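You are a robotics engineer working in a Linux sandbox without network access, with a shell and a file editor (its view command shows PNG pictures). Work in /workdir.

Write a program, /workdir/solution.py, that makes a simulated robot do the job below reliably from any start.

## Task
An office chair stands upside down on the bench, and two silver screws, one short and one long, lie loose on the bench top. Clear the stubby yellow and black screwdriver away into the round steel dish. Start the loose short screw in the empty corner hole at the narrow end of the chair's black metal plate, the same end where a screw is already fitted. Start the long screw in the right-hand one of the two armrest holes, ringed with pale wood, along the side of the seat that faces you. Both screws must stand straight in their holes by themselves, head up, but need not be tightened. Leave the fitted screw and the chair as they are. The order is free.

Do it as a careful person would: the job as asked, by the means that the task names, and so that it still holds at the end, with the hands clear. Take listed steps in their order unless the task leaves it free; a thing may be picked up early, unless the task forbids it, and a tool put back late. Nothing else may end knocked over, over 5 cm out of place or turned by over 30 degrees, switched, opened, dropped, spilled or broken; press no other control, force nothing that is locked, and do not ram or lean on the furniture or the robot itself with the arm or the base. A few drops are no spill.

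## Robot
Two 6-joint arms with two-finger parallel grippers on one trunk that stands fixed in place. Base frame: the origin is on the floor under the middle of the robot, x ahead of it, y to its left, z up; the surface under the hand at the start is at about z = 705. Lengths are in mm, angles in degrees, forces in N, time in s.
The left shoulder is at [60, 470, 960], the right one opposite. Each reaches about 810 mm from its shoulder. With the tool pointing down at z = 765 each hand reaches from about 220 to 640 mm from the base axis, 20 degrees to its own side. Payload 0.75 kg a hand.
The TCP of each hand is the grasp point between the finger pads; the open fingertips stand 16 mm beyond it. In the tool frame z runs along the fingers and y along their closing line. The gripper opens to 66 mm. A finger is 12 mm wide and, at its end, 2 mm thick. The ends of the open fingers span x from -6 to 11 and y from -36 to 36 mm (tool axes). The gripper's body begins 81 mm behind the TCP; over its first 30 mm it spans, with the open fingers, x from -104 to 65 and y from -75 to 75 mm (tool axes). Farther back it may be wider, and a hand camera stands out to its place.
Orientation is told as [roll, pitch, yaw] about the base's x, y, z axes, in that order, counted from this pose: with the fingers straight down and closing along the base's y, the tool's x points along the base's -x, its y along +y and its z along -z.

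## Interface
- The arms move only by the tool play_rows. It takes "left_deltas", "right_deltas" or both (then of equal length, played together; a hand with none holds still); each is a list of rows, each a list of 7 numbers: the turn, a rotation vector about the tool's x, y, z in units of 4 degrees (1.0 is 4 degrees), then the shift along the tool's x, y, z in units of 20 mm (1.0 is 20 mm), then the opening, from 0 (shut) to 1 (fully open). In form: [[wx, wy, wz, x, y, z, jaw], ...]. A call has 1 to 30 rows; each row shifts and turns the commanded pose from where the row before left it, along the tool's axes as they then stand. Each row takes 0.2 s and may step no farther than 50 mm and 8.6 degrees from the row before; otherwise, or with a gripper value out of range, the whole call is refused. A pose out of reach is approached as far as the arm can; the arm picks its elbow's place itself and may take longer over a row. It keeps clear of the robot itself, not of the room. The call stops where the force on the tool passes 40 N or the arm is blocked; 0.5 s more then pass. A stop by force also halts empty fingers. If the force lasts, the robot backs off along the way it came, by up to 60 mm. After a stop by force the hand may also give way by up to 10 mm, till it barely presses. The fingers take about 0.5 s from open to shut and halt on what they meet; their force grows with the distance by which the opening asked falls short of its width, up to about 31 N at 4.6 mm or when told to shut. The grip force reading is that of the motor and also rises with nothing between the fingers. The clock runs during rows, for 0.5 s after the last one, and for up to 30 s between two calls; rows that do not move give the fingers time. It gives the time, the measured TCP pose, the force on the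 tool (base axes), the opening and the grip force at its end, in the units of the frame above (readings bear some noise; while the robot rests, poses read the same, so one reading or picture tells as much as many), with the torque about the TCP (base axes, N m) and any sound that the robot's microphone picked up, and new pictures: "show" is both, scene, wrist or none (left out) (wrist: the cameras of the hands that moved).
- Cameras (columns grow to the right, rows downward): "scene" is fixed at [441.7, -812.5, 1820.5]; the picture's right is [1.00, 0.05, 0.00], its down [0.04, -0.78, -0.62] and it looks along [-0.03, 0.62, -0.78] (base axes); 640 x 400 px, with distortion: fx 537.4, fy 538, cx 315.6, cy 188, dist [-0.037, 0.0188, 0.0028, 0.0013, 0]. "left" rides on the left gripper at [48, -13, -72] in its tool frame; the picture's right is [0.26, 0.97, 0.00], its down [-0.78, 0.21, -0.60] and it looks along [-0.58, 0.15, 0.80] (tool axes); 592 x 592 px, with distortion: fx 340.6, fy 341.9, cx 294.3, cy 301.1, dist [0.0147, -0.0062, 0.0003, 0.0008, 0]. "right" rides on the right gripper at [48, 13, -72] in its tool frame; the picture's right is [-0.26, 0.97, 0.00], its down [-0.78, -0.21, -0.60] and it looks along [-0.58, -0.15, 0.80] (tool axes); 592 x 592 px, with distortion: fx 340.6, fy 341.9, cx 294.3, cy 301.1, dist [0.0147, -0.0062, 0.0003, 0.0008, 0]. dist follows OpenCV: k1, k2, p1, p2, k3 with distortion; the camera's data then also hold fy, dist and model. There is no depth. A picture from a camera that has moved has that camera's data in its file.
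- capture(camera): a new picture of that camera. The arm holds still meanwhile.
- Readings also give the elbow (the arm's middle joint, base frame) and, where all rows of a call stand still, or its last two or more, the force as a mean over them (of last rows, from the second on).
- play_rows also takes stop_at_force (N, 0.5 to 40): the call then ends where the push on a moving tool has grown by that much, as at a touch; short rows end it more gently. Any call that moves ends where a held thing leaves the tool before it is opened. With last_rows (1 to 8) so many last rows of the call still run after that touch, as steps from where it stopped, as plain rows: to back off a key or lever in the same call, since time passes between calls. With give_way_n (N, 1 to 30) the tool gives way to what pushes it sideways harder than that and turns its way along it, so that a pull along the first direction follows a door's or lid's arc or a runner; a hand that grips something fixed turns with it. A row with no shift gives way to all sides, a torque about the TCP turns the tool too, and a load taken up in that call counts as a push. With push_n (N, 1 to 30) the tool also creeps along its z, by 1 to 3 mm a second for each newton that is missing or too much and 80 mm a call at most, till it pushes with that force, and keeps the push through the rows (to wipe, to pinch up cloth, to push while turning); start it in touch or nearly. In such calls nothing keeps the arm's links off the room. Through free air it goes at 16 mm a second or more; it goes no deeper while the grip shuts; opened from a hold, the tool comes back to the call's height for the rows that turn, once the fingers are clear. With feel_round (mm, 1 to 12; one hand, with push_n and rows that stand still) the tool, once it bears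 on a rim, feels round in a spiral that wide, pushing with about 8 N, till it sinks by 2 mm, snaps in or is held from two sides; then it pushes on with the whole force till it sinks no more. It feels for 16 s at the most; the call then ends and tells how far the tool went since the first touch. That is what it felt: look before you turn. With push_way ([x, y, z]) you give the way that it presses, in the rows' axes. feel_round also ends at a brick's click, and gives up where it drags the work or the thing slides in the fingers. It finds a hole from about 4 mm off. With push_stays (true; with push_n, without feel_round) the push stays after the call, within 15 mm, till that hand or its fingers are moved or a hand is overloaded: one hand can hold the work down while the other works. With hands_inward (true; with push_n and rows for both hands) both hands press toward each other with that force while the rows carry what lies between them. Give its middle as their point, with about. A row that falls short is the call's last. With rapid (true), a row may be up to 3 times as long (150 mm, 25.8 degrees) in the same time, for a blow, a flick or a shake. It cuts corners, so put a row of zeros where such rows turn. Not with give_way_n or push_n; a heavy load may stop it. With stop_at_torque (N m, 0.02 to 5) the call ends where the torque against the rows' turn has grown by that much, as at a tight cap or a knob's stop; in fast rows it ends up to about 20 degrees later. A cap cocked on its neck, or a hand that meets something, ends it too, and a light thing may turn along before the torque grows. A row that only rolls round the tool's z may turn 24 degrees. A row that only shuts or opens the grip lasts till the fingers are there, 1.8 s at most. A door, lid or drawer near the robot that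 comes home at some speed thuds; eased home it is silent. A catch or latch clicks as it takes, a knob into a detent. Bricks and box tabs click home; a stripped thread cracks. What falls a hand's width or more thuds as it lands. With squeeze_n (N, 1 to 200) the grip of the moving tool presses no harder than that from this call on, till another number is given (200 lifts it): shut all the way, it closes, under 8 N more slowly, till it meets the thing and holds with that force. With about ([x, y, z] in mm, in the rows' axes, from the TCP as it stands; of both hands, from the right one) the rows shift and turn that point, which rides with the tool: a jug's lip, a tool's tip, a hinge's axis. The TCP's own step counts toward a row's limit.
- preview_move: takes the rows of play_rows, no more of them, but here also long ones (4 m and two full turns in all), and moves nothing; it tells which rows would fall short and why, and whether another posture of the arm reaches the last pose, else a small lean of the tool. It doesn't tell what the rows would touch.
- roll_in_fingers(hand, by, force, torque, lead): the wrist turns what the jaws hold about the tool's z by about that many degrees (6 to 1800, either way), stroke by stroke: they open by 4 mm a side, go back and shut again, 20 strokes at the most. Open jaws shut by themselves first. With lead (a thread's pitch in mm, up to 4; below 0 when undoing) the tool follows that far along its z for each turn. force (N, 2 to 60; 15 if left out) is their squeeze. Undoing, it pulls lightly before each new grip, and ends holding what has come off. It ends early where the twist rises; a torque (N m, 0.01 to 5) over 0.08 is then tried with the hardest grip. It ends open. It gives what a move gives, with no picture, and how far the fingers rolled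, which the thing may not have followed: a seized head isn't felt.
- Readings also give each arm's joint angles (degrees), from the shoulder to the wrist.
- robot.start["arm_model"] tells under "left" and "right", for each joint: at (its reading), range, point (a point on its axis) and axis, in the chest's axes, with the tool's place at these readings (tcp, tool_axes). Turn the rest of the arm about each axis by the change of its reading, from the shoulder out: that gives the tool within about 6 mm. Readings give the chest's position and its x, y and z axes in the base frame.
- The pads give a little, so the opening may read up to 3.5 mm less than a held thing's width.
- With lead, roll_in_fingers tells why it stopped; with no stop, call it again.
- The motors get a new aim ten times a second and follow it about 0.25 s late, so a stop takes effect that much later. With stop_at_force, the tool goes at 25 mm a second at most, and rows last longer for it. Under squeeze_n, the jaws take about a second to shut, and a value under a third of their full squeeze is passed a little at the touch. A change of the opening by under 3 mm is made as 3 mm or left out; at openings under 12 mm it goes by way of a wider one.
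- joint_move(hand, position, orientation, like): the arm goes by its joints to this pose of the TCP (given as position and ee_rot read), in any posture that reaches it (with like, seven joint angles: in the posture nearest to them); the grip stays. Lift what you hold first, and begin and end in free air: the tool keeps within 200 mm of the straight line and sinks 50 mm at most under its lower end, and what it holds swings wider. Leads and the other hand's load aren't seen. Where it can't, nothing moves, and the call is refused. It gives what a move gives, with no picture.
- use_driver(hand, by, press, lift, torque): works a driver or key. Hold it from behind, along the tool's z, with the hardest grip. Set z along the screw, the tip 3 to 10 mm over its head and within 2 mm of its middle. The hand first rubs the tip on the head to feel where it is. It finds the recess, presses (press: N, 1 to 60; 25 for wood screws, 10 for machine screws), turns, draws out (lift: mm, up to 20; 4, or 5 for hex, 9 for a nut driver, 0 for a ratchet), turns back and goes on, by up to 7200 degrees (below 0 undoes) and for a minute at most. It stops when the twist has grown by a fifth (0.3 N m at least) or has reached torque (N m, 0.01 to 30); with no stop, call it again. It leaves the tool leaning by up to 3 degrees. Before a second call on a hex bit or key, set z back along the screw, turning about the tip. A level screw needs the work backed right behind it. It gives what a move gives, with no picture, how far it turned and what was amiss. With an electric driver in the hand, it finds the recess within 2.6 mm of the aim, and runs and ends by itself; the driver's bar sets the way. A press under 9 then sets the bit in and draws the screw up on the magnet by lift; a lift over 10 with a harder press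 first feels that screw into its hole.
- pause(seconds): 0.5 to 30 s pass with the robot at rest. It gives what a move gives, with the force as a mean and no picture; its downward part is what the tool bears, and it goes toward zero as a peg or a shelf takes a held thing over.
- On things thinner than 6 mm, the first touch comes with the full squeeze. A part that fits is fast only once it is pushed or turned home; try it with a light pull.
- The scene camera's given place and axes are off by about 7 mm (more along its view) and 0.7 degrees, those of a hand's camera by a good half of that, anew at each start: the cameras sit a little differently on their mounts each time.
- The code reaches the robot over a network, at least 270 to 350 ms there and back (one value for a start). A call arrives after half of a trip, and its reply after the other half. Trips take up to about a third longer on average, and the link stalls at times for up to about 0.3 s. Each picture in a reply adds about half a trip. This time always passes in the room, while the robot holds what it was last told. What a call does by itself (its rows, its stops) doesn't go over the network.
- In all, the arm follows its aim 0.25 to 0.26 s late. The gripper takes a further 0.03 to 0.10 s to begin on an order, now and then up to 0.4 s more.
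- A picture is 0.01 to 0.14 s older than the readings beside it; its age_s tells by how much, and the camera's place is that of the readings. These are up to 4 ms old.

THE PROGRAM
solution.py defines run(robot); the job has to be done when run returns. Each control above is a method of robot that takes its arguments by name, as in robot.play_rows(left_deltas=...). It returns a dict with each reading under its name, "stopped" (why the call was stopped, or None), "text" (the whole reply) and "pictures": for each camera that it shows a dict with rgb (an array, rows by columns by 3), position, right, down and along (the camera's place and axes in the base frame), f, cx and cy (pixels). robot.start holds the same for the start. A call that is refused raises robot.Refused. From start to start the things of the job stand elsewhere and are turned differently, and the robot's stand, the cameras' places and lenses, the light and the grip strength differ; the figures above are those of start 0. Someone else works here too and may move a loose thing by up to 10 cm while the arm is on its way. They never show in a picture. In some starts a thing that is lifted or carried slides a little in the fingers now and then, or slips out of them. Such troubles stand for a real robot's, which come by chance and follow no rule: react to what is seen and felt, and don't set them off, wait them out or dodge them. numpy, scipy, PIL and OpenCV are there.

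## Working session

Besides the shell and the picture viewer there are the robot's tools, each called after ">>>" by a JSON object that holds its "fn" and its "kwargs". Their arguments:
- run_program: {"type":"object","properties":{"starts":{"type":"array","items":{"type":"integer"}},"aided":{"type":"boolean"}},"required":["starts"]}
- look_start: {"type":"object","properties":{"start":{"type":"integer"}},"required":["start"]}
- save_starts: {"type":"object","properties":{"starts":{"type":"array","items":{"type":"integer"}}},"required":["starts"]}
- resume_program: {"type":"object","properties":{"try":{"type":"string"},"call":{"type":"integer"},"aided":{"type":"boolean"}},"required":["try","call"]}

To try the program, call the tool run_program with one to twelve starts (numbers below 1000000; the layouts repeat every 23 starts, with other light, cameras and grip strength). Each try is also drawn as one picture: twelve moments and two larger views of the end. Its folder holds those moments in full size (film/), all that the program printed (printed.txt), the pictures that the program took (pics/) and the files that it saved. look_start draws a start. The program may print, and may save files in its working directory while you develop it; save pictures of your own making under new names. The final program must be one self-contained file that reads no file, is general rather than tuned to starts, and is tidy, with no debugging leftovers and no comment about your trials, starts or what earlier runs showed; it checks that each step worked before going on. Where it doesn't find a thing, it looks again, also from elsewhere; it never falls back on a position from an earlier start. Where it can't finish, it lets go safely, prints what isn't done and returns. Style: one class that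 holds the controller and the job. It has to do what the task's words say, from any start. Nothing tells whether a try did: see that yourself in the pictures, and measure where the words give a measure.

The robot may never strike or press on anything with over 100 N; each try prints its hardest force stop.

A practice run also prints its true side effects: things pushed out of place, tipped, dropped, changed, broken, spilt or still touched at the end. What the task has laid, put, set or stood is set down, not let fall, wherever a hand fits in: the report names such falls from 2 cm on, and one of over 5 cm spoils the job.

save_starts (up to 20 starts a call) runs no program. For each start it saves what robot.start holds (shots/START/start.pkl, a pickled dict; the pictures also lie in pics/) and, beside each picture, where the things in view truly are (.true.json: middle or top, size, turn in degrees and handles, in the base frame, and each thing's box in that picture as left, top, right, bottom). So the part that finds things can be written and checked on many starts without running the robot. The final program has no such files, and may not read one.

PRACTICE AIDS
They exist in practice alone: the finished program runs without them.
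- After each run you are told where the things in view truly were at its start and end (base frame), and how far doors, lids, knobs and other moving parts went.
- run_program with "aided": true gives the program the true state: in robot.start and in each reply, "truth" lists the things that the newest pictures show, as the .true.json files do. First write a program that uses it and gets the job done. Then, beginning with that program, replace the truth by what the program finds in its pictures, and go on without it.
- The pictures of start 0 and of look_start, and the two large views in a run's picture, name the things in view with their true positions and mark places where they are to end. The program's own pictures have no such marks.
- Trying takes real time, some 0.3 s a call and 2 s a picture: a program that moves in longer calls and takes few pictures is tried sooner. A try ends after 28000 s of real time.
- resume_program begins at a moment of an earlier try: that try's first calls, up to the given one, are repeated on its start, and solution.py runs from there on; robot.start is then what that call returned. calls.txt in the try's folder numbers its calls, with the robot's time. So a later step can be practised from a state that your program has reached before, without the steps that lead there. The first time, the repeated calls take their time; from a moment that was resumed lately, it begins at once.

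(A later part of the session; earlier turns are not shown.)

```bash
cd /workdir && sed -n 520,1000p solution.py
```

```text
        square = np.minimum(x * x + y * y, 2)
        gain = 1 + k1 * square + k2 * square ** 2
        bent = np.stack([x * gain + 2 * p1 * x * y + p2 * (square + 2 * x * x),
                         y * gain + 2 * p2 * x * y + p1 * (square + 2 * y * y)], axis=-1)
        return bent * np.diag(view.lens)[:2] + view.lens[:2, 2]

    def free_sight(self, view, margin):
        """A mask of the pixels that the hand's own fingers don't hide."""
        mask = np.ones(view.rgb.shape[:2], np.uint8)
        place, axes = self.chain(view.hand, view.joints + self.arms[view.hand].errors[:6])[2:]
        for side in (-1, 1):
            corners = (FINGER + [0, view.width / 2, 0]) * [1, side, 1]
            outline = cv2.convexHull(self.pixels(view, place + corners @ axes.T).astype(np.int32))
            cv2.fillPoly(mask, [outline], 0)
            cv2.polylines(mask, [outline], True, 0, 2 * margin + 1)
        return mask

    def from_above(self, view, points):
        """A picture redrawn as a map of a grid of points, and a mask of what it really shows."""
        spots = self.pixels(view, points).astype(np.float32)
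        seen = cv2.remap(self.free_sight(view, 5), spots, None, cv2.INTER_NEAREST)
        return np.float32(cv2.remap(view.rgb, spots, None, cv2.INTER_LINEAR, borderMode=cv2.BORDER_REPLICATE)), seen > 0

    def mosaic(self, views, middle, reach, grain):
        """The points of a level square, and their colour as most pictures show it, with 1 for a middling grey."""
        points, colours = self.grid(middle, reach, grain), []
        greys = [np.float32(np.percentile(view.rgb[self.free_sight(view, 5) > 0], 30, axis=0) + 5) for view in views]
        for strip in np.array_split(points, len(points) // 80 + 1):
            layers = []
            for view, grey in zip(views, greys):
                picture, seen = self.from_above(view, strip)
                seen &= unit(self.camera(view.hand, view.joints)[0] - strip)[..., 2] > .3
                layers.append(np.where(seen[..., None], (picture + 5) / grey, np.inf))
            layers = np.sort(layers, axis=0)
            count = np.isfinite(layers).sum(0, keepdims=True)
            halves = [np.take_along_axis(layers, np.maximum(index, 0), 0)[0] for index in ((count - 1) // 2, count // 2)]
            colours.append(np.where(count[0] > 0, np.mean(halves, axis=0), 1))
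        return points, np.vstack(colours)

    @staticmethod
    def grid(middle, reach, grain):
        steps = np.arange(-round(reach / grain), round(reach / grain) + 1) * grain
        return middle + np.stack(np.broadcast_arrays(steps[:, None], steps, 0), axis=-1)

    def remember(self, view):
        """Adds a picture to those that calibrate the arms, with the spots that it shares with earlier ones."""
        grey = cv2.GaussianBlur(cv2.cvtColor(view.rgb, cv2.COLOR_RGB2GRAY), (0, 0), .8)
        spots, looks = self.sift.detectAndCompute(cv2.createCLAHE(3, (4, 4)).apply(grey), self.free_sight(view, 25))
        if len(spots) < 20:
            return
        flat = cv2.undistortPoints(np.array([[spot.pt] for spot in spots]), view.lens, view.distortion)[:, 0]
        view.rays = np.c_[flat, np.ones(len(flat))]
        view.looks = np.sqrt(looks / looks.sum(1, keepdims=True))
        for index, earlier in enumerate(self.views):
            likeness = view.looks @ earlier.looks.T
            here, there = np.arange(len(likeness)), likeness.argmax(1)
            second, best = np.partition(likeness, -2)[:, -2:].T
            good = (likeness.argmax(0)[there] == here) & (1 - best < .64 * (1 - second))
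            good &= length(view.rays - earlier.rays[there]) > .01
            if good.sum() >= 12:
                one, two = view.rays[good], earlier.rays[there[good]]
                agree = cv2.findEssentialMat(one[:, :2], two[:, :2], np.eye(3), cv2.RANSAC, .999, .004)[1]
                if agree is not None and agree.sum() >= 10:
                    kept = self.random.permutation(np.flatnonzero(agree))[:60]
                    self.matches += [(len(self.views), index, *one[k], *two[k]) for k in kept]
        self.views.append(view)

    def match_rays(self, errors):
        """Origins and directions of the two rays of every shared spot, for these errors of both arms."""
        places, axes = np.zeros((len(self.views), 3)), np.zeros((len(self.views), 3, 3))
        for hand, arm_errors in zip(HANDS, errors.reshape(2, 12)):
            own = [index for index, view in enumerate(self.views) if view.hand == hand]
            places[own], axes[own] = self.camera(hand, np.array([self.views[k].joints for k in own]), arm_errors)
        table = self.match_table
        return [(places[index], unit(np.einsum('nij,nj->ni', axes[index], rays)))
                for index, rays in ((table[:, 0].astype(int), table[:, 2:5]), (table[:, 1].astype(int), table[:, 5:]))]

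    def calibrate(self):
        """Finds the errors of the joint readings and camera mounts that make the rays to each shared spot meet."""
        self.match_table = np.array(self.matches)
        expected = np.tile([.7, .7, .7, 1.5, 2.5, 1.5, 5, 5, 5, .4, .4, .4], 2)

        def misses(errors, tolerance):
            (place, one), (other_place, two) = self.match_rays(errors)
            base = unit(other_place - place)
            normal = np.cross(base, one)
            miss = 340 * (normal * two).sum(1) / np.hypot(length(normal), length(np.cross(base, two)) + 1e-3)
            return np.r_[np.sign(miss) * np.sqrt(np.log1p((miss / tolerance) ** 2)), errors / expected]

        errors = np.concatenate([arm.errors for arm in self.arms.values()])
        for tolerance in (1,) if errors.any() else (20, 4, 1):
            errors = least_squares(misses, errors, x_scale=expected, args=(tolerance,), ftol=1e-5, max_nfev=25).x
        for arm, arm_errors in zip(self.arms.values(), errors.reshape(2, 12)):
            arm.errors = arm_errors

    # ------------------------------------------------------------------ finding things

    @staticmethod
    def lay_pattern(points, cues, turns):
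        """Where and how turned a pattern scores highest; a cue is a map, spots of the pattern and their weights."""
        grain = points[1, 0, 0] - points[0, 0, 0]
        best = Record(score=-np.inf)
        for turn in turns:
            score = sum(weight * shifted(cue, about_z(turn)[:2, :2] @ spot[:2] / grain)
                        for cue, spots, weights in cues for spot, weight in zip(spots, weights))
            if score.max() > best.score:
                best = Record(score=score.max(), heading=turn, axes=about_z(turn), place=points[peak(score)])
        return best

    def find_chair(self):
        """Lays the pattern of pale armrest holes, black parts and grey cloth on a map of the seat's level."""
        points, colour = self.mosaic(self.views, np.array([620, 0, self.bench + SEAT_THICKNESS]), 600, 3.)
        pale, shade = np.log(colour.min(2)), disc_mean(np.log(colour.mean(2)), 3)
        wood = np.clip(disc_mean(pale, 3) - np.maximum(disc_mean(pale, 13, 8), -.3), 0, .6)
        chair = self.lay_pattern(points, [(wood, ARMREST_HOLES, [1.5, 2, .7, .4]),
                                          (np.clip(-shade, -.3, .5), BLACK_SPOTS, [.5] * 6),
                                          (.2 - np.clip(np.abs(shade - .1), .2, .8), CLOTH_SPOTS, [.7] * 5)], range(-70, 71))
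        chair.rods = np.vstack([CHAIR_RODS] + [self.leg(turn) for turn in range(0, 360, 12)])
        chair.berth = LEG_BERTH
        return chair if chair.score > 2 else None

    @staticmethod
    def leg(turn):
        return np.c_[LEG_RODS[:, :3] @ about_z(turn).T, LEG_RODS[:, 3:6] @ about_z(turn).T, LEG_RODS[:, 6]]

    def find_legs(self):
        """Turns the five legs until they lie on the dark bars that the pictures show above the seat."""
        turns = np.arange(360)
        axis = LEG_RODS[0, :3] + np.linspace(.4, .95, 12)[:, None] * (LEG_RODS[0, 3:6] - LEG_RODS[0, :3])
        points = self.chair.place + axis @ (self.chair.axes @ about_z(turns)).swapaxes(1, 2)
        total, count = np.zeros(360), np.zeros(360)
        for view in self.views:
            sight = points - self.camera(view.hand, view.joints)[0]
            across = 34 * unit(np.cross(sight, points[:, -1:] - points[:, :1]))
            spots = self.pixels(view, np.array([points, points + across, points - across]))
            seen = (sample(np.pad(self.free_sight(view, 8)[1:-1, 1:-1], 1), spots) > 0).all(0)
            on, above, below = sample(view.shade, spots)
            total += (seen * np.clip(np.minimum(above, below) - on, -.3, 1)).sum(1)
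            count += seen.sum(1)
        scores = total.reshape(5, 72).sum(0) / (count.reshape(5, 72).sum(0) + 20)
        scores = ndimage.gaussian_filter1d(scores, 2, mode='wrap')
        return scores.argmax(), scores.max()

    def find_dish(self, views, clarity=.15):
        """The dish: the round edges of its bright rim and floor, each looked for at its own height."""
        distances = self.grid(np.zeros(3), DISH_RADIUS + 10, 2.)[..., :2]
        outward, distances = unit(distances + 1e-6), length(distances)
        scores = []
        for height, edges in (DISH_HEIGHT, ((DISH_RADIUS - 7, 1), (DISH_RADIUS - 1, -1))), (DISH_FLOOR, ((FLOOR_RADIUS, -1),)):
            points, colour = self.mosaic(views, np.array([380, 0, self.bench + height]), 480, 2.)
            slopes = np.stack(np.gradient(np.log(colour.mean(2))), axis=-1)
            slopes *= (ndimage.minimum_filter((colour != 1).any(2), 3) / (length(slopes) + .06))[..., None]
            ring = sum(sign * np.exp(-((distances - radius) / 3) ** 2) for radius, sign in edges)
            scores.append(sum(cv2.filter2D(slopes[..., k], -1, ring * outward[..., k]) for k in (0, 1)) / np.abs(ring).sum())
        score = np.sqrt(np.prod(np.maximum(scores, 0), axis=0)) * (self.beside_seat(points) > DISH_RADIUS / 2)
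        dish = Record(name='dish', place=points[peak(score)] - DISH_FLOOR * UP, score=score.max())
        return [dish] if dish.score > clarity else []

    def find_driver(self, views, near, reach):
        """The stubby screwdriver on a level top: a yellow belly between black collars and yellow rings, then bright steel."""
        points, colour = self.mosaic(views, near + 1.3 * HANDLE_RADIUS * UP, reach + 70, 1.5)
        red, green, blue = np.moveaxis(np.log(np.float32(colour)), 2, 0)
        yellow = np.clip(5 * (np.minimum(red, green) - blue - np.abs(red - green) / 2 - .3), 0, 1)
        yellow[~self.lies_at(points, near[2], 20)] = 0
        steel = np.clip(disc_mean(blue, 2) - disc_mean(blue, 8, 5), 0, .5) * (disc_mean(yellow, 25) > .01)
        belly = [(-5, -7), (-5, 7), (4, -7), (4, 7), (12, -4), (12, 4)]
        rings = [(-27.5, -8), (-27.5, 0), (-27.5, 8), (30, -4), (30, 4)]
        plain = [(-19, -8), (-19, 0), (-19, 8), (0, -23), (0, 23), (20, -18), (20, 18), (42, 0), (42, -14), (42, 14), (-42, 0)]
        driver = self.lay_pattern(points, [(np.minimum(disc_mean(yellow, 3.5), .5), belly, [1] * 6),
                                           (np.minimum(disc_mean(yellow, 2), .15), rings, [2] * 5),
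                                           (disc_mean(yellow, 1.5), plain, [-1] * 11),
                                           (steel, [(38, 0), (47, 0)], [.7, .7])], range(0, 360, 4))
        if driver.score <= 3:
            return []
        place = np.r_[driver.place[:2], near[2]]
        return [Record(name='screwdriver', place=place, heading=driver.heading, score=driver.score,
                       grip=place + HANDLE_RADIUS * UP, bank=24., opening=54., width=2 * HANDLE_RADIUS)]

    def find_bare_bench(self, near):
        """Points of the bench with room round them: it looks there as it does round a point that is known to be on it."""
        points, colour = self.mosaic(self.views, np.array([400, 0, self.bench]), 480, 6.)
        shade = cv2.GaussianBlur(np.log(colour), (0, 0), 1)
        shade -= np.median(shade[length(points - near) < 70], axis=0)
        plain = (np.abs(shade.mean(2)) < .4) & (np.ptp(shade, axis=2) < .15) & (colour != 1).any(2)
        plain &= (self.beside_seat(points) > 0) & (points[..., 0] > SLAB_FRONT + 40)
        return points[ndimage.distance_transform_edt(plain, 6.) > 45]

    def climb(self, score, start, spread, rounds=7, count=500):
        """The numbers near a first guess that score highest, found by narrowing down on the best of random ones."""
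        mean, scatter = np.array(start, float), np.diag(np.square(spread))
        for _ in range(rounds):
            guesses = self.random.multivariate_normal(mean, scatter, count)
            best = guesses[np.argsort(-score(guesses))[:count // 16]]
            mean, scatter = best.mean(0), np.cov(best.T) + scatter / 12
        return mean

    def outline_match(self, view, kind, tips, axes, parts, blur):
        """How clearly a view's shade, warmth or steel, as the kind says, shows screws with these tips and axes.

        The parts are runs of outline points, each told by its distance from the tip, radius and angle round the
        axis. A point counts by the step across it, looked for at least blur mm to either side.
        """
        sight = tips + 12 * axes - self.camera(view.hand, view.joints)[0]
        step = max(blur, 1.2 * length(sight).mean() / view.lens[0, 0])
        sight = unit(sight)
        across = unit(np.cross(axes, sight))
        upward = np.cross(sight, across)
        backward = np.cross(across, axes) * np.sign((axes * sight).sum(-1, keepdims=True))
        tips, axes, across, upward, backward = (v[:, None, None] for v in (tips, axes, across, upward, backward))
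        along, radius, angle = np.moveaxis(parts[..., None], -2, 0)
        cosine, sine = np.cos(np.radians(angle)), np.sin(np.radians(angle))
        edge = tips + along * axes + radius * (cosine * across + sine * backward)
        spots, outer = self.pixels(view, np.array([edge, edge + step * (cosine * across - sine * upward)]))
        inside, outside, beyond = (sample(getattr(view, kind), spots + (outer - spots) * k) for k in (-1, 1, 2.5))
        steps = np.maximum(inside - outside, .7 * (outside - inside)) - .7 * np.abs(outside - beyond)
        return np.exp(np.log(np.clip(steps.mean(-1), -.02, .7) + .06).mean(-1)) - .06

    @staticmethod
    def outline(size, shank, tip=True, head=True):
        """The parts of a screw's outline that can be seen: a stretch of the shank, and perhaps the two ends."""
        run = np.linspace(0, 1, 7)
        low, high = shank
        parts = [(low + (high - low) * (half + run) / 2, SHANK_RADIUS, side) for half in (0, 1) for side in (0, 180)]
        if tip:
            parts += [(0, SHANK_RADIUS - .4, first + 50 * run) for first in (40, 90)]
        if head:
            parts += [(size - 3, HEAD_RADIUS - .2, side + 90 * (run - .5)) for side in (0, 180)]
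            parts += [(size - 1.3, HEAD_RADIUS - 1.2, -50 - 80 * run)]
        return np.array([np.stack(np.broadcast_arrays(*part, run)[:3], axis=-1) for part in parts])
< truncated lines 230-249 >
...EAT_THICKNESS / 2
        parts = self.outline(size, (1.5, size - 7))
        beyond = [self.outline(size, shank, tip=False, head=False) for shank in ((-9, -2), (size + 2, size + 9))]

        def score(guesses, blur=0., parts=parts, kind='warmth' if on_bench else 'steel'):
            tips, axes = self.lying(guesses, size)
            return np.mean([self.outline_match(view, kind, tips, axes, parts, blur) for view in views], axis=0)

        rise = 1.5 if len(views) > 1 else .001
        directions, turns = ((-180, 180), (0, 180)) if direction is None else ((direction - 15, direction + 15), (0,))
        rough = np.c_[self.random.normal(near, [spread, spread, rise], (3000, 3)), self.random.uniform(*directions, 3000)]
        first = rough[score(rough, 1.5).argmax()]
        fits = [self.climb(partial(score, blur=1.), first + [0, 0, 0, turn], [2, 2, rise, 8], 4, 300) for turn in turns]
        fits = np.array([self.climb(score, fit, [.6, .6, rise / 2, 2], 4, 200) for fit in fits])
        scores = score(fits) - .7 * np.max([score(fits, 0, end) for end in beyond], axis=0)
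        best = np.argmax(scores + (0 if on_bench else 2 * score(fits, 0, parts[-3:], 'shade')))
        return self.lying_screw(name, fits[best, :3], fits[best, 3], scores[best])

    def sight_head(self, name, view, mouth, axis):
        """The line of sight, told from the hole, to the head of a screw that stands in it roughly along an axis."""
        size, depth = SCREW_LENGTHS[name], self.holes[name].depth
        parts = self.outline(size, (depth + 1.5, size - 7), tip=False)
        eye, middle = self.camera(view.hand, view.joints)[0], mouth + axis * (size / 2 - depth)
        across = unit(np.cross(axis, middle - eye))

        def moved(guesses):
            axes = unit(axis + np.tan(np.radians(guesses[..., 2:])) * across)
            return middle + guesses[..., :2] @ [across, axis] - axes * size / 2, axes

        def score(guesses, blur=0.):
            return self.outline_match(view, 'shade', *moved(guesses), parts, blur)

        rough = self.climb(partial(score, blur=.8), np.zeros(3), [2, 2.5, 8], 4, 1000)
        fit = self.climb(score, rough, [.5, .7, 2], 5, 300)
        tip, shank = moved(fit)
        return Record(eye=eye - mouth, way=unit(tip + shank * (size - HEAD_HEIGHT / 2) - eye),
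                      normal=unit(np.cross(shank, tip - eye)), score=score(fit[None])[0])

    def find_tip(self, views, tip, axis):
        """Where a held screw really ends, and how clearly, given roughly where it is in the last of some pictures.

        It is the patch of the tip's shape that is, in all of them, most unlike what they show on both sides of it.
        """
        sight = unit(tip - self.camera(views[-1].hand, views[-1].joints)[0])
        across = unit(np.cross(axis, sight))
        along, aside = np.arange(-90, 130)[:, None] / 10, np.arange(-65, 66) / 10
        spots = np.float32(self.pixels(views[-1], tip + along[..., None] * axis + aside[:, None] * across))
        strips = [cv2.remap(view.rgb, spots, None, cv2.INTER_LINEAR) for view in views]
        strips = np.log([cv2.GaussianBlur(strip + 25., (0, 0), 2) for strip in strips])
        strips -= np.linspace(strips[:, :, :10].mean(2), strips[:, :, -10:].mean(2), len(aside), axis=2)
        unlike = np.hypot(strips.mean(-1), 4 * (strips[..., 0] - strips[..., 2])).min(0)
        unlike /= unlike + .4 * unlike[140:, 40:-40].mean() + .01
        shank, rows = np.abs(aside[20:-20]) < SHANK_RADIUS, along[60:150]
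        bulge = np.sqrt(np.maximum((SHANK_RADIUS - .5) ** 2 - aside[20:-20] ** 2, 0))
        inside = shank & (rows > -bulge * abs(sight @ axis) / length(np.cross(sight, axis)))
        nearness = np.exp(-(ndimage.distance_transform_edt(inside) + ndimage.distance_transform_edt(~inside)) ** 2 / 150)
        weights = sum(share * nearness * part / (nearness * part).sum()
                      for share, part in ((1, inside), (-.5, ~shank), (-.5, shank & ~inside)))
        score = cv2.matchTemplate(np.float32(unlike), np.float32(weights), cv2.TM_CCORR)
        row, column = peak(score)
        return tip + along[30 + row] * axis + aside[45 + column] * across, score.max()

    def sees(self, view, point, room=10.):
        spots = self.pixels(view, point + room * np.array([[1, 0, 0], [-1, 0, 0], [0, 1, 0], [0, -1, 0], [0, 0, 0]]))
        return sample(np.pad(self.free_sight(view, 3)[1:-1, 1:-1], 1), spots).all()

    @staticmethod
    def glints(colour):
        """How much fine detail there is at each point of a map, with little round it."""
        shade = np.log(colour.mean(2))
        detail = np.abs(cv2.GaussianBlur(shade, (0, 0), .7) - cv2.GaussianBlur(shade, (0, 0), 3))
        return disc_mean(detail, 9) / (disc_mean(detail, 22, 14) + .015)

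    @staticmethod
    def bars(colour):
        """How clearly a bright bar as wide as a shank runs through each point of a map."""
        steel, scores = disc_mean(np.log(np.maximum(colour @ STEELY, 0) + .3), 1.3), []
        for along, across, _ in about_z(np.arange(0, 180, 15)).swapaxes(1, 2):
            ridge = np.clip(steel - np.maximum(shifted(steel, 4 * across), shifted(steel, -4 * across)), -.1, .25)
            scores.append(sum(shifted(ridge, step * along) for step in np.linspace(-6.7, 6.7, 5)))
        return np.max(scores, axis=0)

    def find_screws(self, views, near, reach, names=SCREW_LENGTHS):
        """The screws of these names that lie on a level top."""
        points, colour = self.mosaic(views, near + 4 * UP, reach + 35, 1.5)
        distance, on_bench = length(points - near), near[2] < self.bench + SEAT_THICKNESS / 2
        hints = self.glints(colour) if on_bench else self.bars(colour) / (1 + distance / 150)
        hints[~self.lies_at(points, near[2], 8) | (points[..., 0] < SLAB_FRONT + 10) | (distance > 1.4 * reach)] = 0
        hints[ndimage.distance_transform_edt(disc_mean(colour[..., 0] - 2 * colour[..., 2], 2) < 0, 1.5) < 20] = 0
        for top, radius in self.obstacles.values():
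            hints[length((points - top)[..., :2]) < radius + 15] = 0
        for other in set(SCREW_LENGTHS) - set(names):
            hints[length(points - self.last_seen[other]) < 25] = 0
        screws = []
        for _ in range(2 + int(reach // 80)):
            if hints.max() <= 0:
                break
            spot = points[peak(hints)]
            hints[length(points - spot) < 25] = 0
            close = sorted((view for view in views if self.sees(view, spot)),
                           key=lambda view: length(self.camera(view.hand, view.joints)[0] - spot))[:4]
            if close:
                fits = [self.fit_lying_screw(name, close, spot - 4 * UP, 2.5 if on_bench else 6.) for name in names]
                best = max(fits, key=lambda fit: fit.score)
                if best.score > (.12 if on_bench else .1) and self.is_silver(close, best):
                    screws.append(best)
        return screws

    def is_silver(self, views, screw):
        points = np.linspace(screw.tip, screw.grip, 12)
        red, blue = np.mean([[sample(np.float32(view.rgb[..., k]), self.pixels(view, points)) for k in (0, 2)]
                             for view in views], axis=0)
        return red.mean() > 75 and np.percentile(np.abs(np.log((red + 10) / (blue + 10))), 30) < .2

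    def level_under(self, points, margin=0.):
        """The level of the seat or of the bench, whichever lies under these points; the seat counts as wider by the margin."""
        return self.bench + SEAT_THICKNESS * (self.beside_seat(points) < margin)

    def lies_at(self, points, level, margin):
        return np.abs(self.level_under(points, margin) - level) < SEAT_THICKNESS / 2

    def find(self, name, views, near, reach):
        """What looks like the named thing in these pictures, on the bench or the seat round a point, the clearest first."""
        if name == 'dish':
            return self.find_dish(views)
        bench, seat = (np.r_[near[:2], level] for level in (self.bench, self.bench + SEAT_THICKNESS))
        if name == 'screwdriver':
            found = self.find_driver(views, bench, reach) + self.find_driver(views, seat, reach)
        else:
            found = self.find_screws(views, bench, reach) + self.find_screws(views, seat, reach, [name])
        found = [thing for thing in found if thing.name == name and (length(self.misses - thing.place) < 15).sum() < 3]
        return sorted(found, key=lambda thing: -thing.score / (1 + length(thing.place - near) / 200))

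    def nut_scores(self, picture, spots):
        """How well the edges round each point of a map follow the two circles of a nut in the wood."""
        shades = np.log(cv2.GaussianBlur(picture, (0, 0), 1) + 25)
        shades = np.dstack([shades.mean(2), 1.5 * (shades[..., 0] - shades[..., 2])])
        down, across = np.gradient(shades, HOLE_GRAIN, axis=(0, 1))
        edges = ((down + 1j * across) ** 2).sum(-1) / ((down ** 2 + across ** 2).sum(-1) + .01)
        rings = sum(np.exp(-((length(spots) - radius) / .3) ** 2) for radius in (BORE_RADIUS, NUT_RADIUS))
        rings = rings / rings.sum() * np.exp(2j * np.radians(bearing(spots)))
        return cv2.filter2D(edges.real, -1, rings.real) + cv2.filter2D(edges.imag, -1, rings.imag)

    def slot_scores(self, picture, spots, view, near):
        """How well the shades round each point of a map are accounted for by a dark-walled slot with a nut under it."""
        sight = near - self.camera(view.hand, view.joints)[0]
        under = spots - PLATE_THICKNESS * sight[:2] / sight[2]
        top, bottom = (length(np.maximum(np.abs(u @ self.chair.axes[:2, :2]) - [0, SLOT_STRETCH], 0)) - SLOT_RADIUS
                       for u in (spots, under))
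        window, inside = top < 3, (top < 0) & (bottom < 0)
        regions = [(top < -.4) & ~inside, np.abs(top) < .4, inside]
        regions += [inside & (length(under) < radius) for radius in (NUT_RADIUS, BORE_RADIUS)]
        blur = np.exp(-.8 * length(spots @ (self.pixels(view, near + np.eye(3)[:2]) - self.pixels(view, near))) ** 2)
        layers = [np.ones(window.shape), spots[..., 0], spots[..., 1]]
        layers += [cv2.filter2D(np.float64(region), -1, blur / blur.sum()) for region in regions if region.sum() > 20]
        basis, mixing = np.linalg.qr(np.array(layers)[:, window].T)
        kernels = np.zeros((len(layers), *window.shape))
        kernels[:, window] = basis.T
        shades = np.log(np.float64(picture) + 25)
        shares = np.array([cv2.filter2D(shades, -1, kernel) for kernel in kernels])
        total = cv2.filter2D((shades ** 2).sum(-1), -1, np.float64(window)) - (shares[:3] ** 2).sum((0, -1))
        dark_wall = np.tensordot(np.linalg.pinv(mixing)[3], shares.sum(-1), 1) < 0
        return dark_wall * (shares[3:] ** 2).sum((0, -1)) / (total + .005 * window.sum())

    def find_hole(self, name, view, near, reach):
        """The line of sight to a screw's hole, and its place on the level of the point near it; None if it isn't seen."""
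        spots, points = self.grid(np.zeros(3), 11, HOLE_GRAIN)[..., :2], self.grid(near, reach + 11, HOLE_GRAIN)
        picture, seen = self.from_above(view, points)
        if name == 'long screw':
            score = self.nut_scores(picture, spots) / .38
        else:
            score = self.slot_scores(picture, spots, view, near) / .5
        score *= (length(points - near) < reach) & ndimage.minimum_filter(seen, int(14 / HOLE_GRAIN))
        eye, place = self.camera(view.hand, view.joints)[0], points[peak(score)]
        return Record(eye=eye, way=unit(place - eye), place=place, score=score.max()) if score.max() > 1 else None

    @staticmethod
    def crossing(sights):
        """The point nearest to some lines of sight, and by how much the worst of them misses it."""
        across = np.array([np.eye(3) - np.outer(sight.way, sight.way) for sight in sights])
        eyes = np.array([sight.eye for sight in sights])
        point = np.linalg.lstsq(across.sum(0), np.einsum('nij,nj->i', across, eyes))[0]
        return point, length(np.einsum('nij,nj->ni', across, point - eyes)).max()

    # ------------------------------------------------------------------ looking round

    def look_round(self, outlooks):
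        """Pictures from both hands, drawn back over the slab."""
        return [self.photograph(hand) for hand in sorted(HANDS, key=self.is_parked)
                for outlook in outlooks if self.travel(hand, self.drawn_back(hand, *outlook))]

    def look_at(self, hands, target, elevation=80., azimuth=None, distance=85.):
        """A picture of a point from as near the wished side, height and distance as one of the hands can get, or None."""
        azimuths, tilts, rolls, distances = combinations(range(0, 360, 12), range(0, 90, 10), (0, 45, 90, 180, -90, -45),
                                                         (85, 120, 170, 230))
        axes = leaning(azimuths, tilts, rolls)
        places = target - axes[..., 2] * distances[:, None]
        options = []
        for hand in hands:
            sight = target - places - axes @ self.arms[hand].camera_place
            wish = leaning(bearing(sight) if azimuth is None else azimuth, 90 - elevation)[..., 2]
            hidden = np.min([self.chair_distance(target - unit(sight) * back) for back in (30, 60, 100, 150)], axis=0) < 3
            cost = 5 * length(unit(sight) - wish) + np.abs(distances - distance) / 60 + np.abs(rolls) / 360 + 10 * hidden
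            options.append(self.choose(hand, places, axes, cost + self.is_parked(hand) / 2, 0))
        for option in sorted(filter(None, options), key=lambda option: option.cost):
            if self.travel(option.hand, option.entry):
                return self.photograph(option.hand)
        return None

    def survey(self):
        """Draws both hands back, calibrates them on the room, and finds the chair with its legs."""
        for hand in HANDS:
            self.remember(self.view_from(hand, self.robot.start['pictures'][hand]))
            self.line_to(hand, np.r_[140, self.pose(hand)[0][1:]])
        for hand in HANDS:
            self.park(hand)
        for outlooks in OUTLOOKS, MORE_OUTLOOKS:
            for view in self.look_round(outlooks):
                self.remember(view)
            self.calibrate()
            self.chair = self.find_chair()
            if self.chair:
                break
        else:
            raise RuntimeError('the chair was not found')
        for hand in HANDS:
            toward = bearing(self.chair.place - [190, -self.arms[hand].sign * 210, 0]) * self.arms[hand].sign
            if self.travel(hand, self.drawn_back(hand, (190, 210, 1000), toward, 62)):
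                self.remember(self.photograph(hand))
        turn, score = self.find_legs()
        if score > .05:
            self.chair.rods = np.vstack([CHAIR_RODS] + [self.leg(turn + 72 * k) for k in range(5)])
        before_chair = np.r_[self.chair.place[:2] / 2, self.bench]
```

```bash
cd /workdir && sed -n 1000,1260p solution.py
```

```text
        before_chair = np.r_[self.chair.place[:2] / 2, self.bench]
        self.last_seen = dict.fromkeys(('dish', 'screwdriver', *SCREW_LENGTHS), before_chair)
        for dish in self.find_dish(self.views):
            self.note_dish(dish)
        things = self.find('screwdriver', self.views, self.on_chair(np.array([-100, 0, 0])), 250)
        things += self.find_screws(self.views, np.array([420, 0, self.bench]), 450)
        for thing in sorted(things, key=lambda thing: thing.score):
            self.last_seen[thing.name] = thing.place
        self.bare_bench = self.find_bare_bench(self.last_seen['long screw'])

    def note_dish(self, dish):
        self.last_seen['dish'] = dish.place
        self.obstacles['dish'] = dish.place + (DISH_FLOOR + 2 * HANDLE_RADIUS) * UP, DISH_RADIUS

    def on_chair(self, spot):
        return self.chair.place + spot @ self.chair.axes.T

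    def locate(self, name):
        """Finds a loose thing by a close look: where it was last seen, or else where a new look round suggests."""
        near = self.last_seen[name]
        for outlooks in None, OUTLOOKS, MORE_OUTLOOKS:
            guesses = [thing.place for thing in self.find(name, self.look_round(outlooks), near, 320)] if outlooks else [near]
            for guess, elevation in product(guesses[:3], (80, 55)):
                view = self.look_at(HANDS, guess, elevation, distance=200 if name == 'dish' else 85)
                found = self.find(name, [view], guess, 130) if view else []
                if found:
                    self.last_seen[name] = found[0].place
                    return found[0]
        self.misses = self.misses[:0]
        raise RuntimeError(f'the {name} was not found')

    def locate_hole(self, name):
        """Finds a screw's hole where the lines of sight of three low looks from different sides cross.

        The looks are kept, each with the place that it gives for the hole, to see the screw from there later.
        """
        near = self.on_chair(HOLES[name])
        sights = []
        for elevation, azimuth in product((35, 50), (-55, 0, 55, 30, -30, -80, 80)):
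            view = self.look_at(HANDS, near + 10 * UP, elevation, self.chair.heading + azimuth)
            sight = view and self.find_hole(name, view, near, 25)
            if not sight:
                continue
            sight.hand, sight.posture = view.hand, self.joints(view.hand)
            for first, second in zip(*np.triu_indices(len(sights), 1)):
                looks = [sights[first], sights[second], sight]
                place, miss = self.crossing(looks)
                spread = np.linalg.svd(unit([look.way[:2] for look in looks]))[1][1]
                if miss < 4 and spread > .7 and abs(place[2] - near[2]) < LEVEL_DOUBT:
                    for look in looks:
                        look.place = look.eye + look.way * ((place - look.eye) @ look.way)
                    return Record(place=place, looks=looks, depth=BORE_DEPTH + HOLES[name][2], stood=None)
            sights.append(sight)
        raise RuntimeError(f'the hole for the {name} was not found')

    # ------------------------------------------------------------------ moving what lies on a top

    @staticmethod
    def grasp_axes(direction, pitch, bank, roll):
        """Tool axes that close across a lying thing, leaning along it by the pitch and sideways by the bank."""
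        return about_z(direction) @ about_x(bank) @ leaning(0., pitch, roll)

    @staticmethod
    def fingertip_level(places, axes, opening):
        return places[..., 2] + axes[..., 2, :] @ FINGER_END - np.abs(axes[..., 2, :2]) @ [6, opening / 2 + 2]

    def grasp_places(self, middle, axes, level, opening):
        """Where the TCP has to be for the pads to take a thing round this middle, with the fingertips just on the top."""
        places = middle - 4 * axes[..., 2] + (2 * axes[..., 2:, 0] - FINGER_END[0]) * axes[..., 0]
        too_deep = np.maximum(level - self.fingertip_level(places, axes, opening), 0)
        return places + axes[..., 2] * (too_deep / axes[..., 2, 2])[..., None]

    def plan_transfer(self, thing, spots, directions, cost):
        """The hand and poses that best take a lying thing and lay it down with its grip at one of the spots.

        Where there is little room, the fingers lean farther and close askew, which turns the thing into line.
        """
        banks = np.linspace(-thing.bank, thing.bank, 7)
        index, end_banks = combinations(range(len(spots)), banks)
        index, plans = index.astype(int), []
        liberties = (LEG_BERTH, 36, 0, 1), (LEG_BERTH / 2, 48, 20, 1), (0, 60, 30, 1), (0, 60, 50, 2)
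        for berth, most_pitch, most_skew, stretch in liberties:
            self.chair.berth = min(self.chair.berth, berth)
            skews, first_banks = combinations(range(-most_skew, most_skew + 1, 10), stretch * banks)
            for hand, pitch, roll in product(HANDS, range(-most_pitch, most_pitch + 1, 12), (0, 180)):
                axes = self.grasp_axes(thing.heading + skews, pitch, first_banks, roll)
                places = self.grasp_places(thing.grip, axes, thing.place[2], thing.opening)
                take = self.choose(hand, places, axes, (np.abs(first_banks) + np.abs(skews)) / 6 + abs(pitch) / 15)
                if take:
                    axes = self.grasp_axes(directions[index], pitch, end_banks, roll)
                    places = spots[index] - axes @ ((thing.grip - take.place) @ take.axes)
                    leave = self.choose(hand, places, axes, cost[index] + np.abs(end_banks) / 6)
                    plans += [(take, leave)] if leave else []
            if plans:
                return min(plans, key=lambda plan: plan[0].cost + plan[1].cost)
        raise RuntimeError(f'no hand can move the {thing.name}')

    def see_again(self, hand, thing, level):
        """A lying thing as a picture from just above it shows it on a top at this level; None if it lies otherwise now.

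        The screwdriver's pattern can't be made out from low down; there its grip will tell.
        """
        view = self.photograph(hand)
        eye = self.camera(hand, view.joints)[0]
        near = eye + (thing.place - eye) * (eye[2] - level) / (eye[2] - thing.place[2])
        if thing.name in SCREW_LENGTHS:
            found = [self.fit_lying_screw(thing.name, [view], near, 6., thing.heading)]
        else:
            found = self.find_driver([view], near, 20) if unit(eye - near)[2] > .82 else [thing]
        return next((new for new in found if new.score > .08 and abs(wrap(new.heading - thing.heading)) < 20
                     and length(new.place - near) < 25), None)

    def straddle(self, thing, take):
        """Sets the open fingertips down on both sides of a lying thing; returns the thing as last seen, or None.

        The touch tells the true level of the top. A screw is looked at again from there, and the fingers are set
        anew if they are off.
        """
        hand, direction = take.hand, thing.heading
        self.line_to(hand, take.place + 40 * UP, take.axes)
        level = thing.place[2]
        for touches in range(6):
            thing = self.see_again(hand, thing, level)
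            if thing is None:
                return None
            axes = about_z(thing.heading - direction) @ take.axes
            place = self.grasp_places(thing.grip, axes, level, thing.opening)
            if touches and (np.abs((place - self.pose(hand)[0]) @ axes) < [2, 1.3, 3]).all():
                return thing
            if touches:
                self.lift(hand, 8)
            rest = self.come_down(hand, place, axes, 4 if touches else LEVEL_DOUBT, leeway=.7)
            if rest is None or rest[2] > place[2] + LEVEL_DOUBT + 3:
                return None
            if thing.name not in SCREW_LENGTHS:
                return thing
            level = self.fingertip_level(*self.pose(hand), thing.opening)
        return None

    def pick_up(self, thing, take):
        """Grips and lifts a lying thing; returns how it is held, or None."""
        hand = take.hand
        if self.travel(hand, take.entry):
            self.set_jaws(hand, thing.opening)
            seen = self.straddle(thing, take)
            place, axes = self.pose(hand)
            if seen and abs(self.set_jaws(hand, 0) / thing.width - 1) < .2:
                self.taken_from = Record(hand=hand, place=place, axes=axes, thing=seen,
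                                         entry=self.joints_for(hand, place + RISE * UP, axes))
                self.misses = self.misses[:0]
                self.lift(hand, RISE)
                return self.hold_of(seen, place, axes) if self.still_held() else None
            self.set_jaws(hand, thing.opening)
            self.withdraw(hand)
        self.note_setback(take)
        self.misses = np.vstack([self.misses, thing.place])
        return None

    @staticmethod
    def hold_of(thing, place, axes):
        """A thing's grip in the tool's axes, and a screw's tip and axis, once the pads have centred it."""
        hold = Record(name=thing.name, grip=(thing.grip - place) @ axes * [1, 0, 1], measured=False)
        if thing.name in SCREW_LENGTHS:
            hold.axis = unit(thing.axis @ axes * [1, 0, 1])
            hold.tip = hold.grip - hold.axis * (SCREW_LENGTHS[thing.name] - HEAD_HEIGHT / 2)
        return hold

    def still_held(self):
        """Whether the fingers still have what they took; if not, it is to be looked for under the hand."""
        hand, thing = self.taken_from.hand, self.taken_from.thing
        self.play(hand, [self.still_row(hand)] * 2)
        if self.width(hand) > .25 * thing.width:
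            return True
        place = self.pose(hand)[0]
        self.last_seen[thing.name] = np.r_[place[:2], self.level_under(place)]
        self.withdraw(hand)
        return False

    def carry(self, goal):
        """Takes the held thing to the posture above a pose; tells whether it got there, and lays it back if it can't."""
        for _ in range(3):
            arrived = self.travel(goal.hand, goal.entry)
            if not self.still_held():
                return False
            if arrived:
                return True
        self.note_setback(goal)
        self.put_back()
        return False

    def lay_down(self, leave, thing):
        """Lowers the held thing till it lies, farther from the slab if the hand is held up, and lets go of it."""
        for shift in 0, 15, 30:
            rest = self.come_down(leave.hand, leave.place + [shift, 0, 0], leave.axes, LEVEL_DOUBT, leeway=2.)
            if rest is not None and rest[2] < leave.place[2] + LEVEL_DOUBT:
                break
            self.note_setback(leave)
            self.lift(leave.hand, 20)
        place, axes = self.pose(leave.hand)
        self.last_seen[thing.name] = np.r_[place[:2], self.level_under(place)]
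        self.set_jaws(leave.hand, thing.width + 14)
        self.withdraw(leave.hand)

    def put_back(self):
        """Lays what is held where it was taken from or, if the way there is barred, on what is under the hand."""
        leave = self.taken_from
        if not self.travel(leave.hand, leave.entry):
            place, axes = self.pose(leave.hand)
            leave = Record(hand=leave.hand, place=np.r_[place[:2], self.level_under(place) + 16], axes=axes,
                           entry=self.joints(leave.hand), thing=leave.thing)
        self.lay_down(leave, leave.thing)

    def withdraw(self, hand):
        """Lifts the empty hand clear and opens it."""
        self.taken_from = None
        place = self.pose(hand)[0]
        self.lift(hand, max(self.level_under(place, 20) + RISE + 20 - place[2], 0))
        self.set_jaws(hand, FULL_OPENING)

    def clear_driver(self):
        """Lays the stubby screwdriver in the middle of the dish, and sees that it lies there."""
        self.obstacles.pop('dish', None)
        for _ in range(8):
            dish, driver = self.locate('dish'), self.locate('screwdriver')
            if length((driver.place + BELLY * heading(driver.heading) - dish.place)[:2]) < .6 * DISH_RADIUS:
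                return
            directions = np.arange(0., 360, 15)
            spots = dish.place + (DISH_FLOOR + HANDLE_RADIUS) * UP - .8 * BELLY * heading(directions)
            take, leave = self.plan_transfer(driver, spots, directions, np.zeros(len(spots)))
            if self.pick_up(driver, take) and self.carry(leave):
                found = self.find_dish([self.photograph(leave.hand)], .07)
                if found and length(found[0].place - dish.place) < 15:
                    leave.place = leave.place + found[0].place - dish.place
                    self.lay_down(leave, driver)
                else:
                    self.put_back()
        raise RuntimeError('it would not stay in the dish')

    # ------------------------------------------------------------------ starting the screws

    @staticmethod
    def upright(axes, hold):
        """The nearest tool axes with which the held screw stands head up."""
        return rotation(np.degrees(np.cross(axes @ hold.axis, UP))) @ axes

    def slanted_grasps(self, screw, grips, directions):
        """The poses that take a screw by its head with the shank standing out ahead of the fingers, in the camera's sight."""
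        axes = self.grasp_axes(directions, SLANT, 0., 180.)
        return self.grasp_places(grips, axes, grips[..., 2] - (screw.grip - screw.place)[2], screw.opening), axes

    def plan_insertions(self, name):
        """For each hand that can set a screw in its hole, the best pose, with the hold that a slanted grasp gives.

        If a leg of the chair is in the way of both, the berth that the legs are given is narrowed.
        """
        hole, screw = self.holes[name], self.lying_screw(name, np.zeros(3), 0.)
        hold = self.hold_of(screw, *self.slanted_grasps(screw, screw.grip, 0.))
        azimuths = np.arange(-120., 121, 2)
        axes = self.upright(leaning(azimuths, 85 - SLANT), hold)
        places = hole.place - hole.depth * UP - axes @ hold.tip
        for self.chair.berth in LEG_BERTH, LEG_BERTH / 2, 0.:
```

```bash
cd /workdir && sed -n 1260,1507p solution.py
```

```text
        for self.chair.berth in LEG_BERTH, LEG_BERTH / 2, 0.:
            plans = [self.choose(hand, places, axes, np.abs(azimuths - bearing(hole.place - arm.shoulder)) / 30, 60.)
                     for hand, arm in self.arms.items()]
            plans = sorted(filter(None, plans), key=lambda plan: plan.cost)
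            for plan in plans:
                plan.grip, plan.berth = hold.grip, self.chair.berth
            if plans:
                return [plan for plan in plans if plan.cost < plans[0].cost + 3]
        raise RuntimeError('no hand reaches its hole')

    def lay_handy(self, screw, plans):
        """Lays a screw on bare bench or cloth, turned so that a hand which reaches its hole can take it at a slant.

        If no hand gets it to such a place, it is laid where one of those hands can at least take it over.
        """
        spots = np.vstack([self.random.permutation(self.bare_bench)[:400], self.on_chair(HANDY_SPOTS)])
        for name, place in self.last_seen.items():
            spots = spots[length(spots - place) > {'dish': DISH_RADIUS + 45, screw.name: 0}.get(name, 65)]
        index, directions = combinations(range(len(spots)), range(0, 360, 15))
        floors = spots[index.astype(int)]
        grips = floors + (screw.grip - screw.place)[2] * UP
        slanted = [self.slanted_grasps(screw, grips, directions + turn) for turn in (-10, 10)]
        straight = floors + 16 * UP, self.grasp_axes(directions, 0., 0., 0.)
        cost = np.full(len(grips), np.inf)
        for plan in plans:
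            at_a_slant = np.max([self.rate(plan.hand, *grasps, RISE) for grasps in slanted], axis=0)
            cost = np.minimum(cost, plan.cost + np.minimum(at_a_slant, self.rate(plan.hand, *straight, RISE) + 12))
        good = np.isfinite(cost)
        if not good.any():
            raise RuntimeError('there is no place to lay it handier')
        take, leave = self.plan_transfer(screw, grips[good], directions[good], (cost + length(grips - screw.grip) / 200)[good])
        if self.pick_up(screw, take) and self.carry(leave):
            self.lay_down(leave, screw)

    def take_screw(self, name):
        """Takes a lying screw at a slant, if need be after laying it handier, and carries it to its hole.

        Returns the plan for that hand and the hold, which is None if the screw isn't there.
        """
        plans = self.plan_insertions(name)
        for _ in range(3):
            self.note_dish(self.locate('dish'))
            screw = self.locate(name)
            grasp = self.slanted_grasps(screw, screw.grip[None], np.array([screw.heading]))
            for plan in plans:
                take = self.choose(plan.hand, *grasp, np.zeros(1))
                if take and take.cost < 4:
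                    hold = self.pick_up(screw, take)
                    return plan, hold if hold and self.carry(plan) else None
            self.lay_handy(screw, plans)
        return None, None

    def hover(self, plan, hold, spot):
        """Brings the screw down upright till its tip is at a spot; returns a picture from there, or None if it isn't seen.

        The pictures on the way tell how it sits in the fingers. At first its angle is known from how it was taken,
        but not how far it stands out; later its head stays where it is, but each touch may swing it.
        """
        hand, reach, views = plan.hand, SCREW_LENGTHS[hold.name] - HEAD_HEIGHT / 2, []
        axes = self.upright(plan.axes, hold)
        for rise in 18, 9, 0:
            self.line_to(hand, spot + rise * UP - axes @ hold.tip, axes, step=10)
            views.append(self.photograph(hand))
        place, axes = self.pose(hand)
        tip = place + axes @ hold.tip
        for _ in range(2):
            tip, clarity = self.find_tip(views, tip, axes @ hold.axis)
        if clarity < .23:
            return None
        tip, eye = (np.array([tip, self.camera(hand, views[-1].joints)[0]]) - place) @ axes
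        if not hold.measured:
            hold.grip = (tip + hold.axis * reach) * [1, 0, 1]
        sight = unit(tip - eye)
        nearest = eye + sight * ((hold.grip - eye) @ sight)
        hold.tip = nearest + sight * np.sqrt(max(reach ** 2 - length(nearest - hold.grip) ** 2, 0))
        hold.axis, hold.measured = unit(hold.grip - hold.tip), True
        return views[-1]

    def set_in(self, plan, hold):
        """Brings the held screw's tip into its hole; tells whether it is there.

        The tip first touches down beside the hole, which tells how far along the line of sight the hole is. Then it
        is set lightly on that place, and on places round it, till it sinks.
        """
        hand, hole = plan.hand, self.holes[hold.name]
        ways = about_z(bearing(plan.axes[:, 2]))
        first_axis, aims = hold.axis, list(AIMS)
        for _ in range(len(AIMS) + 6):
            view = aims and self.hover(plan, hold, hole.place + ways @ [2, 0, 8 if aims[0] else 14])
            if not (self.still_held() and view and hold.axis @ first_axis > np.cos(np.radians(MOST_SWING))):
                return False
            sight = self.find_hole(hold.name, view, hole.place, 4 if aims[0] else 10)
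            if not sight or length(rotation_vector(self.upright(plan.axes, hold) @ self.pose(hand)[1].T)) > MOST_SLOPE:
                continue
            if aims[0]:
                hole.place = sight.place
                mouth = hole.place + ways @ [*aims.pop(0), -HOLES[hold.name][2]]
                tip = self.sink(hand, mouth, 2.2, hold.tip, .3, FINE_STEP, 3.)
                if tip is not None and tip[2] < mouth[2] - 2 and length((tip - mouth)[:2]) < 3:
                    return True
            else:
                beside = sight.place + self.chair.axes @ [12, 0, 0]
                tip = self.come_down(hand, beside, self.upright(plan.axes, hold), 6, hold.tip, 3., FINE_STEP)
                rise = np.inf if tip is None else tip[2] - sight.place[2]
                if abs(rise) < 7:
                    hole.place = sight.place + sight.way * rise / sight.way[2]
                if -5.5 < rise < 7:
                    aims.pop(0)
            self.nudge(hand, 6 * UP, hold.tip)
        return False

    def draw_head(self, hand, hold, goal, ways):
        """Brings a held screw's head over a point by small steps, along the given level directions only."""
        for _ in range(5):
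            miss = ways @ (goal - self.where(hand, hold.grip)) @ ways
            if length(miss) < .3 * len(ways):
                return
            self.nudge(hand, miss * min(.8, 1 / length(miss)), hold.grip)
            self.play(hand, [self.still_row(hand)])

    def let_go(self, plan, hold):
        """Lets go of a screw that hangs in its hole.

        As it hardly balances on its tip, it is left resting in the corner of the hole that is nearest to the shoulder:
        it is drawn to the side under the full grip, then back with the grip eased, and sunk to the hole's floor.
        """
        hand, hole = plan.hand, self.holes[hold.name]
        hole.stood = hole.stood or Record(plan=plan, place=hole.place, taken_from=self.taken_from)
        walls = self.chair.heading + BORE_TURN
        corner = heading(walls + 45 + 90 * ((bearing(self.arms[hand].shoulder - hole.place) - walls) // 90))
        goal = hole.place + corner * SCREW_LENGTHS[hold.name] * np.radians(REST_LEAN)
        ways = heading(bearing(plan.axes[:, 2]) + np.array([90, 0]))
        self.draw_head(hand, hold, goal, ways[:1])
        for squeeze in 14, 8, 4:
            self.set_jaws(hand, 0, squeeze)
        self.draw_head(hand, hold, goal, ways)
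        self.sink(hand, goal + (SCREW_LENGTHS[hold.name] - HEAD_HEIGHT / 2 - hole.depth + .6) * UP, 0, hold.grip, .5, FINE_STEP)
        self.set_jaws(hand, 26, 4)
        self.lift(hand, 30)
        self.withdraw(hand)
        self.last_seen[hold.name] = hole.place
        self.obstacles[hold.name] = hole.place + (SCREW_LENGTHS[hold.name] - hole.depth) * UP, 2 * HEAD_RADIUS

    def inspect(self, name):
        """The axis of the screw that stands in this hole, or None.

        The looks that found the hole are taken again. They show where its head is, and the slope of its shank refines that.
        """
        hole, axis = self.holes[name], UP
        height = SCREW_LENGTHS[name] - HEAD_HEIGHT / 2 - hole.depth
        looks = sorted(hole.looks, key=lambda look: self.is_parked(look.hand))
        views = [(self.photograph(look.hand), look.place) for look in looks if self.travel(look.hand, look.posture)]
        for count in range(4):
            sights = [self.sight_head(name, view, mouth, axis) for view, mouth in views]
            sights = [sight for sight in sights if sight.score > .08]
            if len(sights) < 2:
                return None
            heads = [sight.eye + sight.way * (height - sight.eye[2]) / sight.way[2] for sight in sights]
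            axis = unit(np.mean(heads, axis=0) + (hole.depth - BORE_DEPTH / 2) * UP)
            head, miss = self.crossing(sights)
            if count and miss < 2 and abs(head[2] - height) < 3:
                normals = np.array([sight.normal for sight in sights])
                slope = np.linalg.solve(normals.T[:2] @ normals[:, :2] + 2 * np.eye(2), -normals.T[:2] @ normals @ axis)
                return unit(axis + np.r_[slope, 0])
        return None

    def take_out(self, name, axis):
        """Takes a leaning screw by its head and lifts it out of its hole; returns the plan for that hand and the hold."""
        hole, reach = self.holes[name], SCREW_LENGTHS[name] - HEAD_HEIGHT / 2
        stood, plan, hand = hole.stood, hole.stood.plan, hole.stood.plan.hand
        hole.place, self.chair.berth, across = stood.place, plan.berth, plan.axes[:, 1]
        axis = unit(axis - across * (axis @ across))
        axes = rotation(np.degrees(np.cross(UP, axis)) / 2) @ plan.axes
        head = hole.place + (2 - hole.depth) * UP + axis * (reach - 2)
        if not self.travel(hand, plan.entry):
            return None, None
        self.set_jaws(hand, 44)
        rest = self.come_down(hand, head + UP, axes, 0, plan.grip, .7, FINE_STEP)
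        if rest is not None and length(rest - head) < 4:
            drawn = rotation(DRAG * unit(np.cross(UP, axes[:, 2]))) @ axis
            hold = self.hold_of(Record(name=name, grip=head, axis=drawn), *self.pose(hand))
            self.set_jaws(hand, 0, 4)
            if abs(self.set_jaws(hand, 0) / stood.taken_from.thing.width - 1) < .2:
                self.taken_from = stood.taken_from
                self.nudge(hand, 10 * UP, plan.grip)
                self.lift(hand, 25)
                return plan, hold if self.still_held() else None
            self.set_jaws(hand, 0, 4)
            self.set_jaws(hand, 26, 4)
        self.withdraw(hand)
        return None, None

    def start_screw(self, name):
        """Stands a screw in its hole, and sees that it stands straight there by itself."""
        if name not in self.holes:
            self.holes[name] = self.locate_hole(name)
        hole = self.holes[name]
        for _ in range(12):
            axis = hole.stood and self.inspect(name)
            if axis is not None and length(axis[:2]) < np.sin(np.radians(MOST_LEAN)):
                return
            if self.reply['clock'] > TIME_ALLOWED:
                break
            self.obstacles.pop(name, None)
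            plan, hold = self.take_screw(name) if axis is None else self.take_out(name, axis)
            if hold and axis is None:
                hole.stood = None
            if hold and self.set_in(plan, hold):
                self.let_go(plan, hold)
            elif self.taken_from:
                hole.stood = None
                self.note_setback(plan)
                self.lift(plan.hand, RISE)
                self.put_back()
        raise RuntimeError('it would not stand straight in its hole')

    # ------------------------------------------------------------------ the job

    def attempt(self, step, *arguments):
        """Runs a step; if it fails, lays down what the hand holds and returns the reason."""
        try:
            step(*arguments)
        except (RuntimeError, ValueError, IndexError, cv2.error, self.robot.Refused) as reason:
            if self.taken_from and step != self.put_back:
                self.attempt(self.put_back)
            return reason
        return None

    def work(self):
        """Goes over the parts of the job till all are seen to hold with nothing touched, and parks the hands."""
        failure = self.attempt(self.survey)
        if failure:
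            print(f'Nothing is done: {failure}.')
            return
        parts = {'The screwdriver is not in the dish': (self.clear_driver,)}
        parts.update({f'The {name} is not started': (self.start_screw, name) for name in SCREW_LENGTHS})
        for count in range(6):
            self.touched = False
            failures = {undone: self.attempt(*part) for undone, part in parts.items()}
            if not self.touched and (count > 1 or not any(failures.values())):
                break
        for hand in HANDS:
            self.attempt(self.park, hand)
        print('\n'.join(f'{undone}: {failure}.' for undone, failure in failures.items() if failure) or 'The job is done.')


def run(robot):
    ChairJob(robot).work()
```

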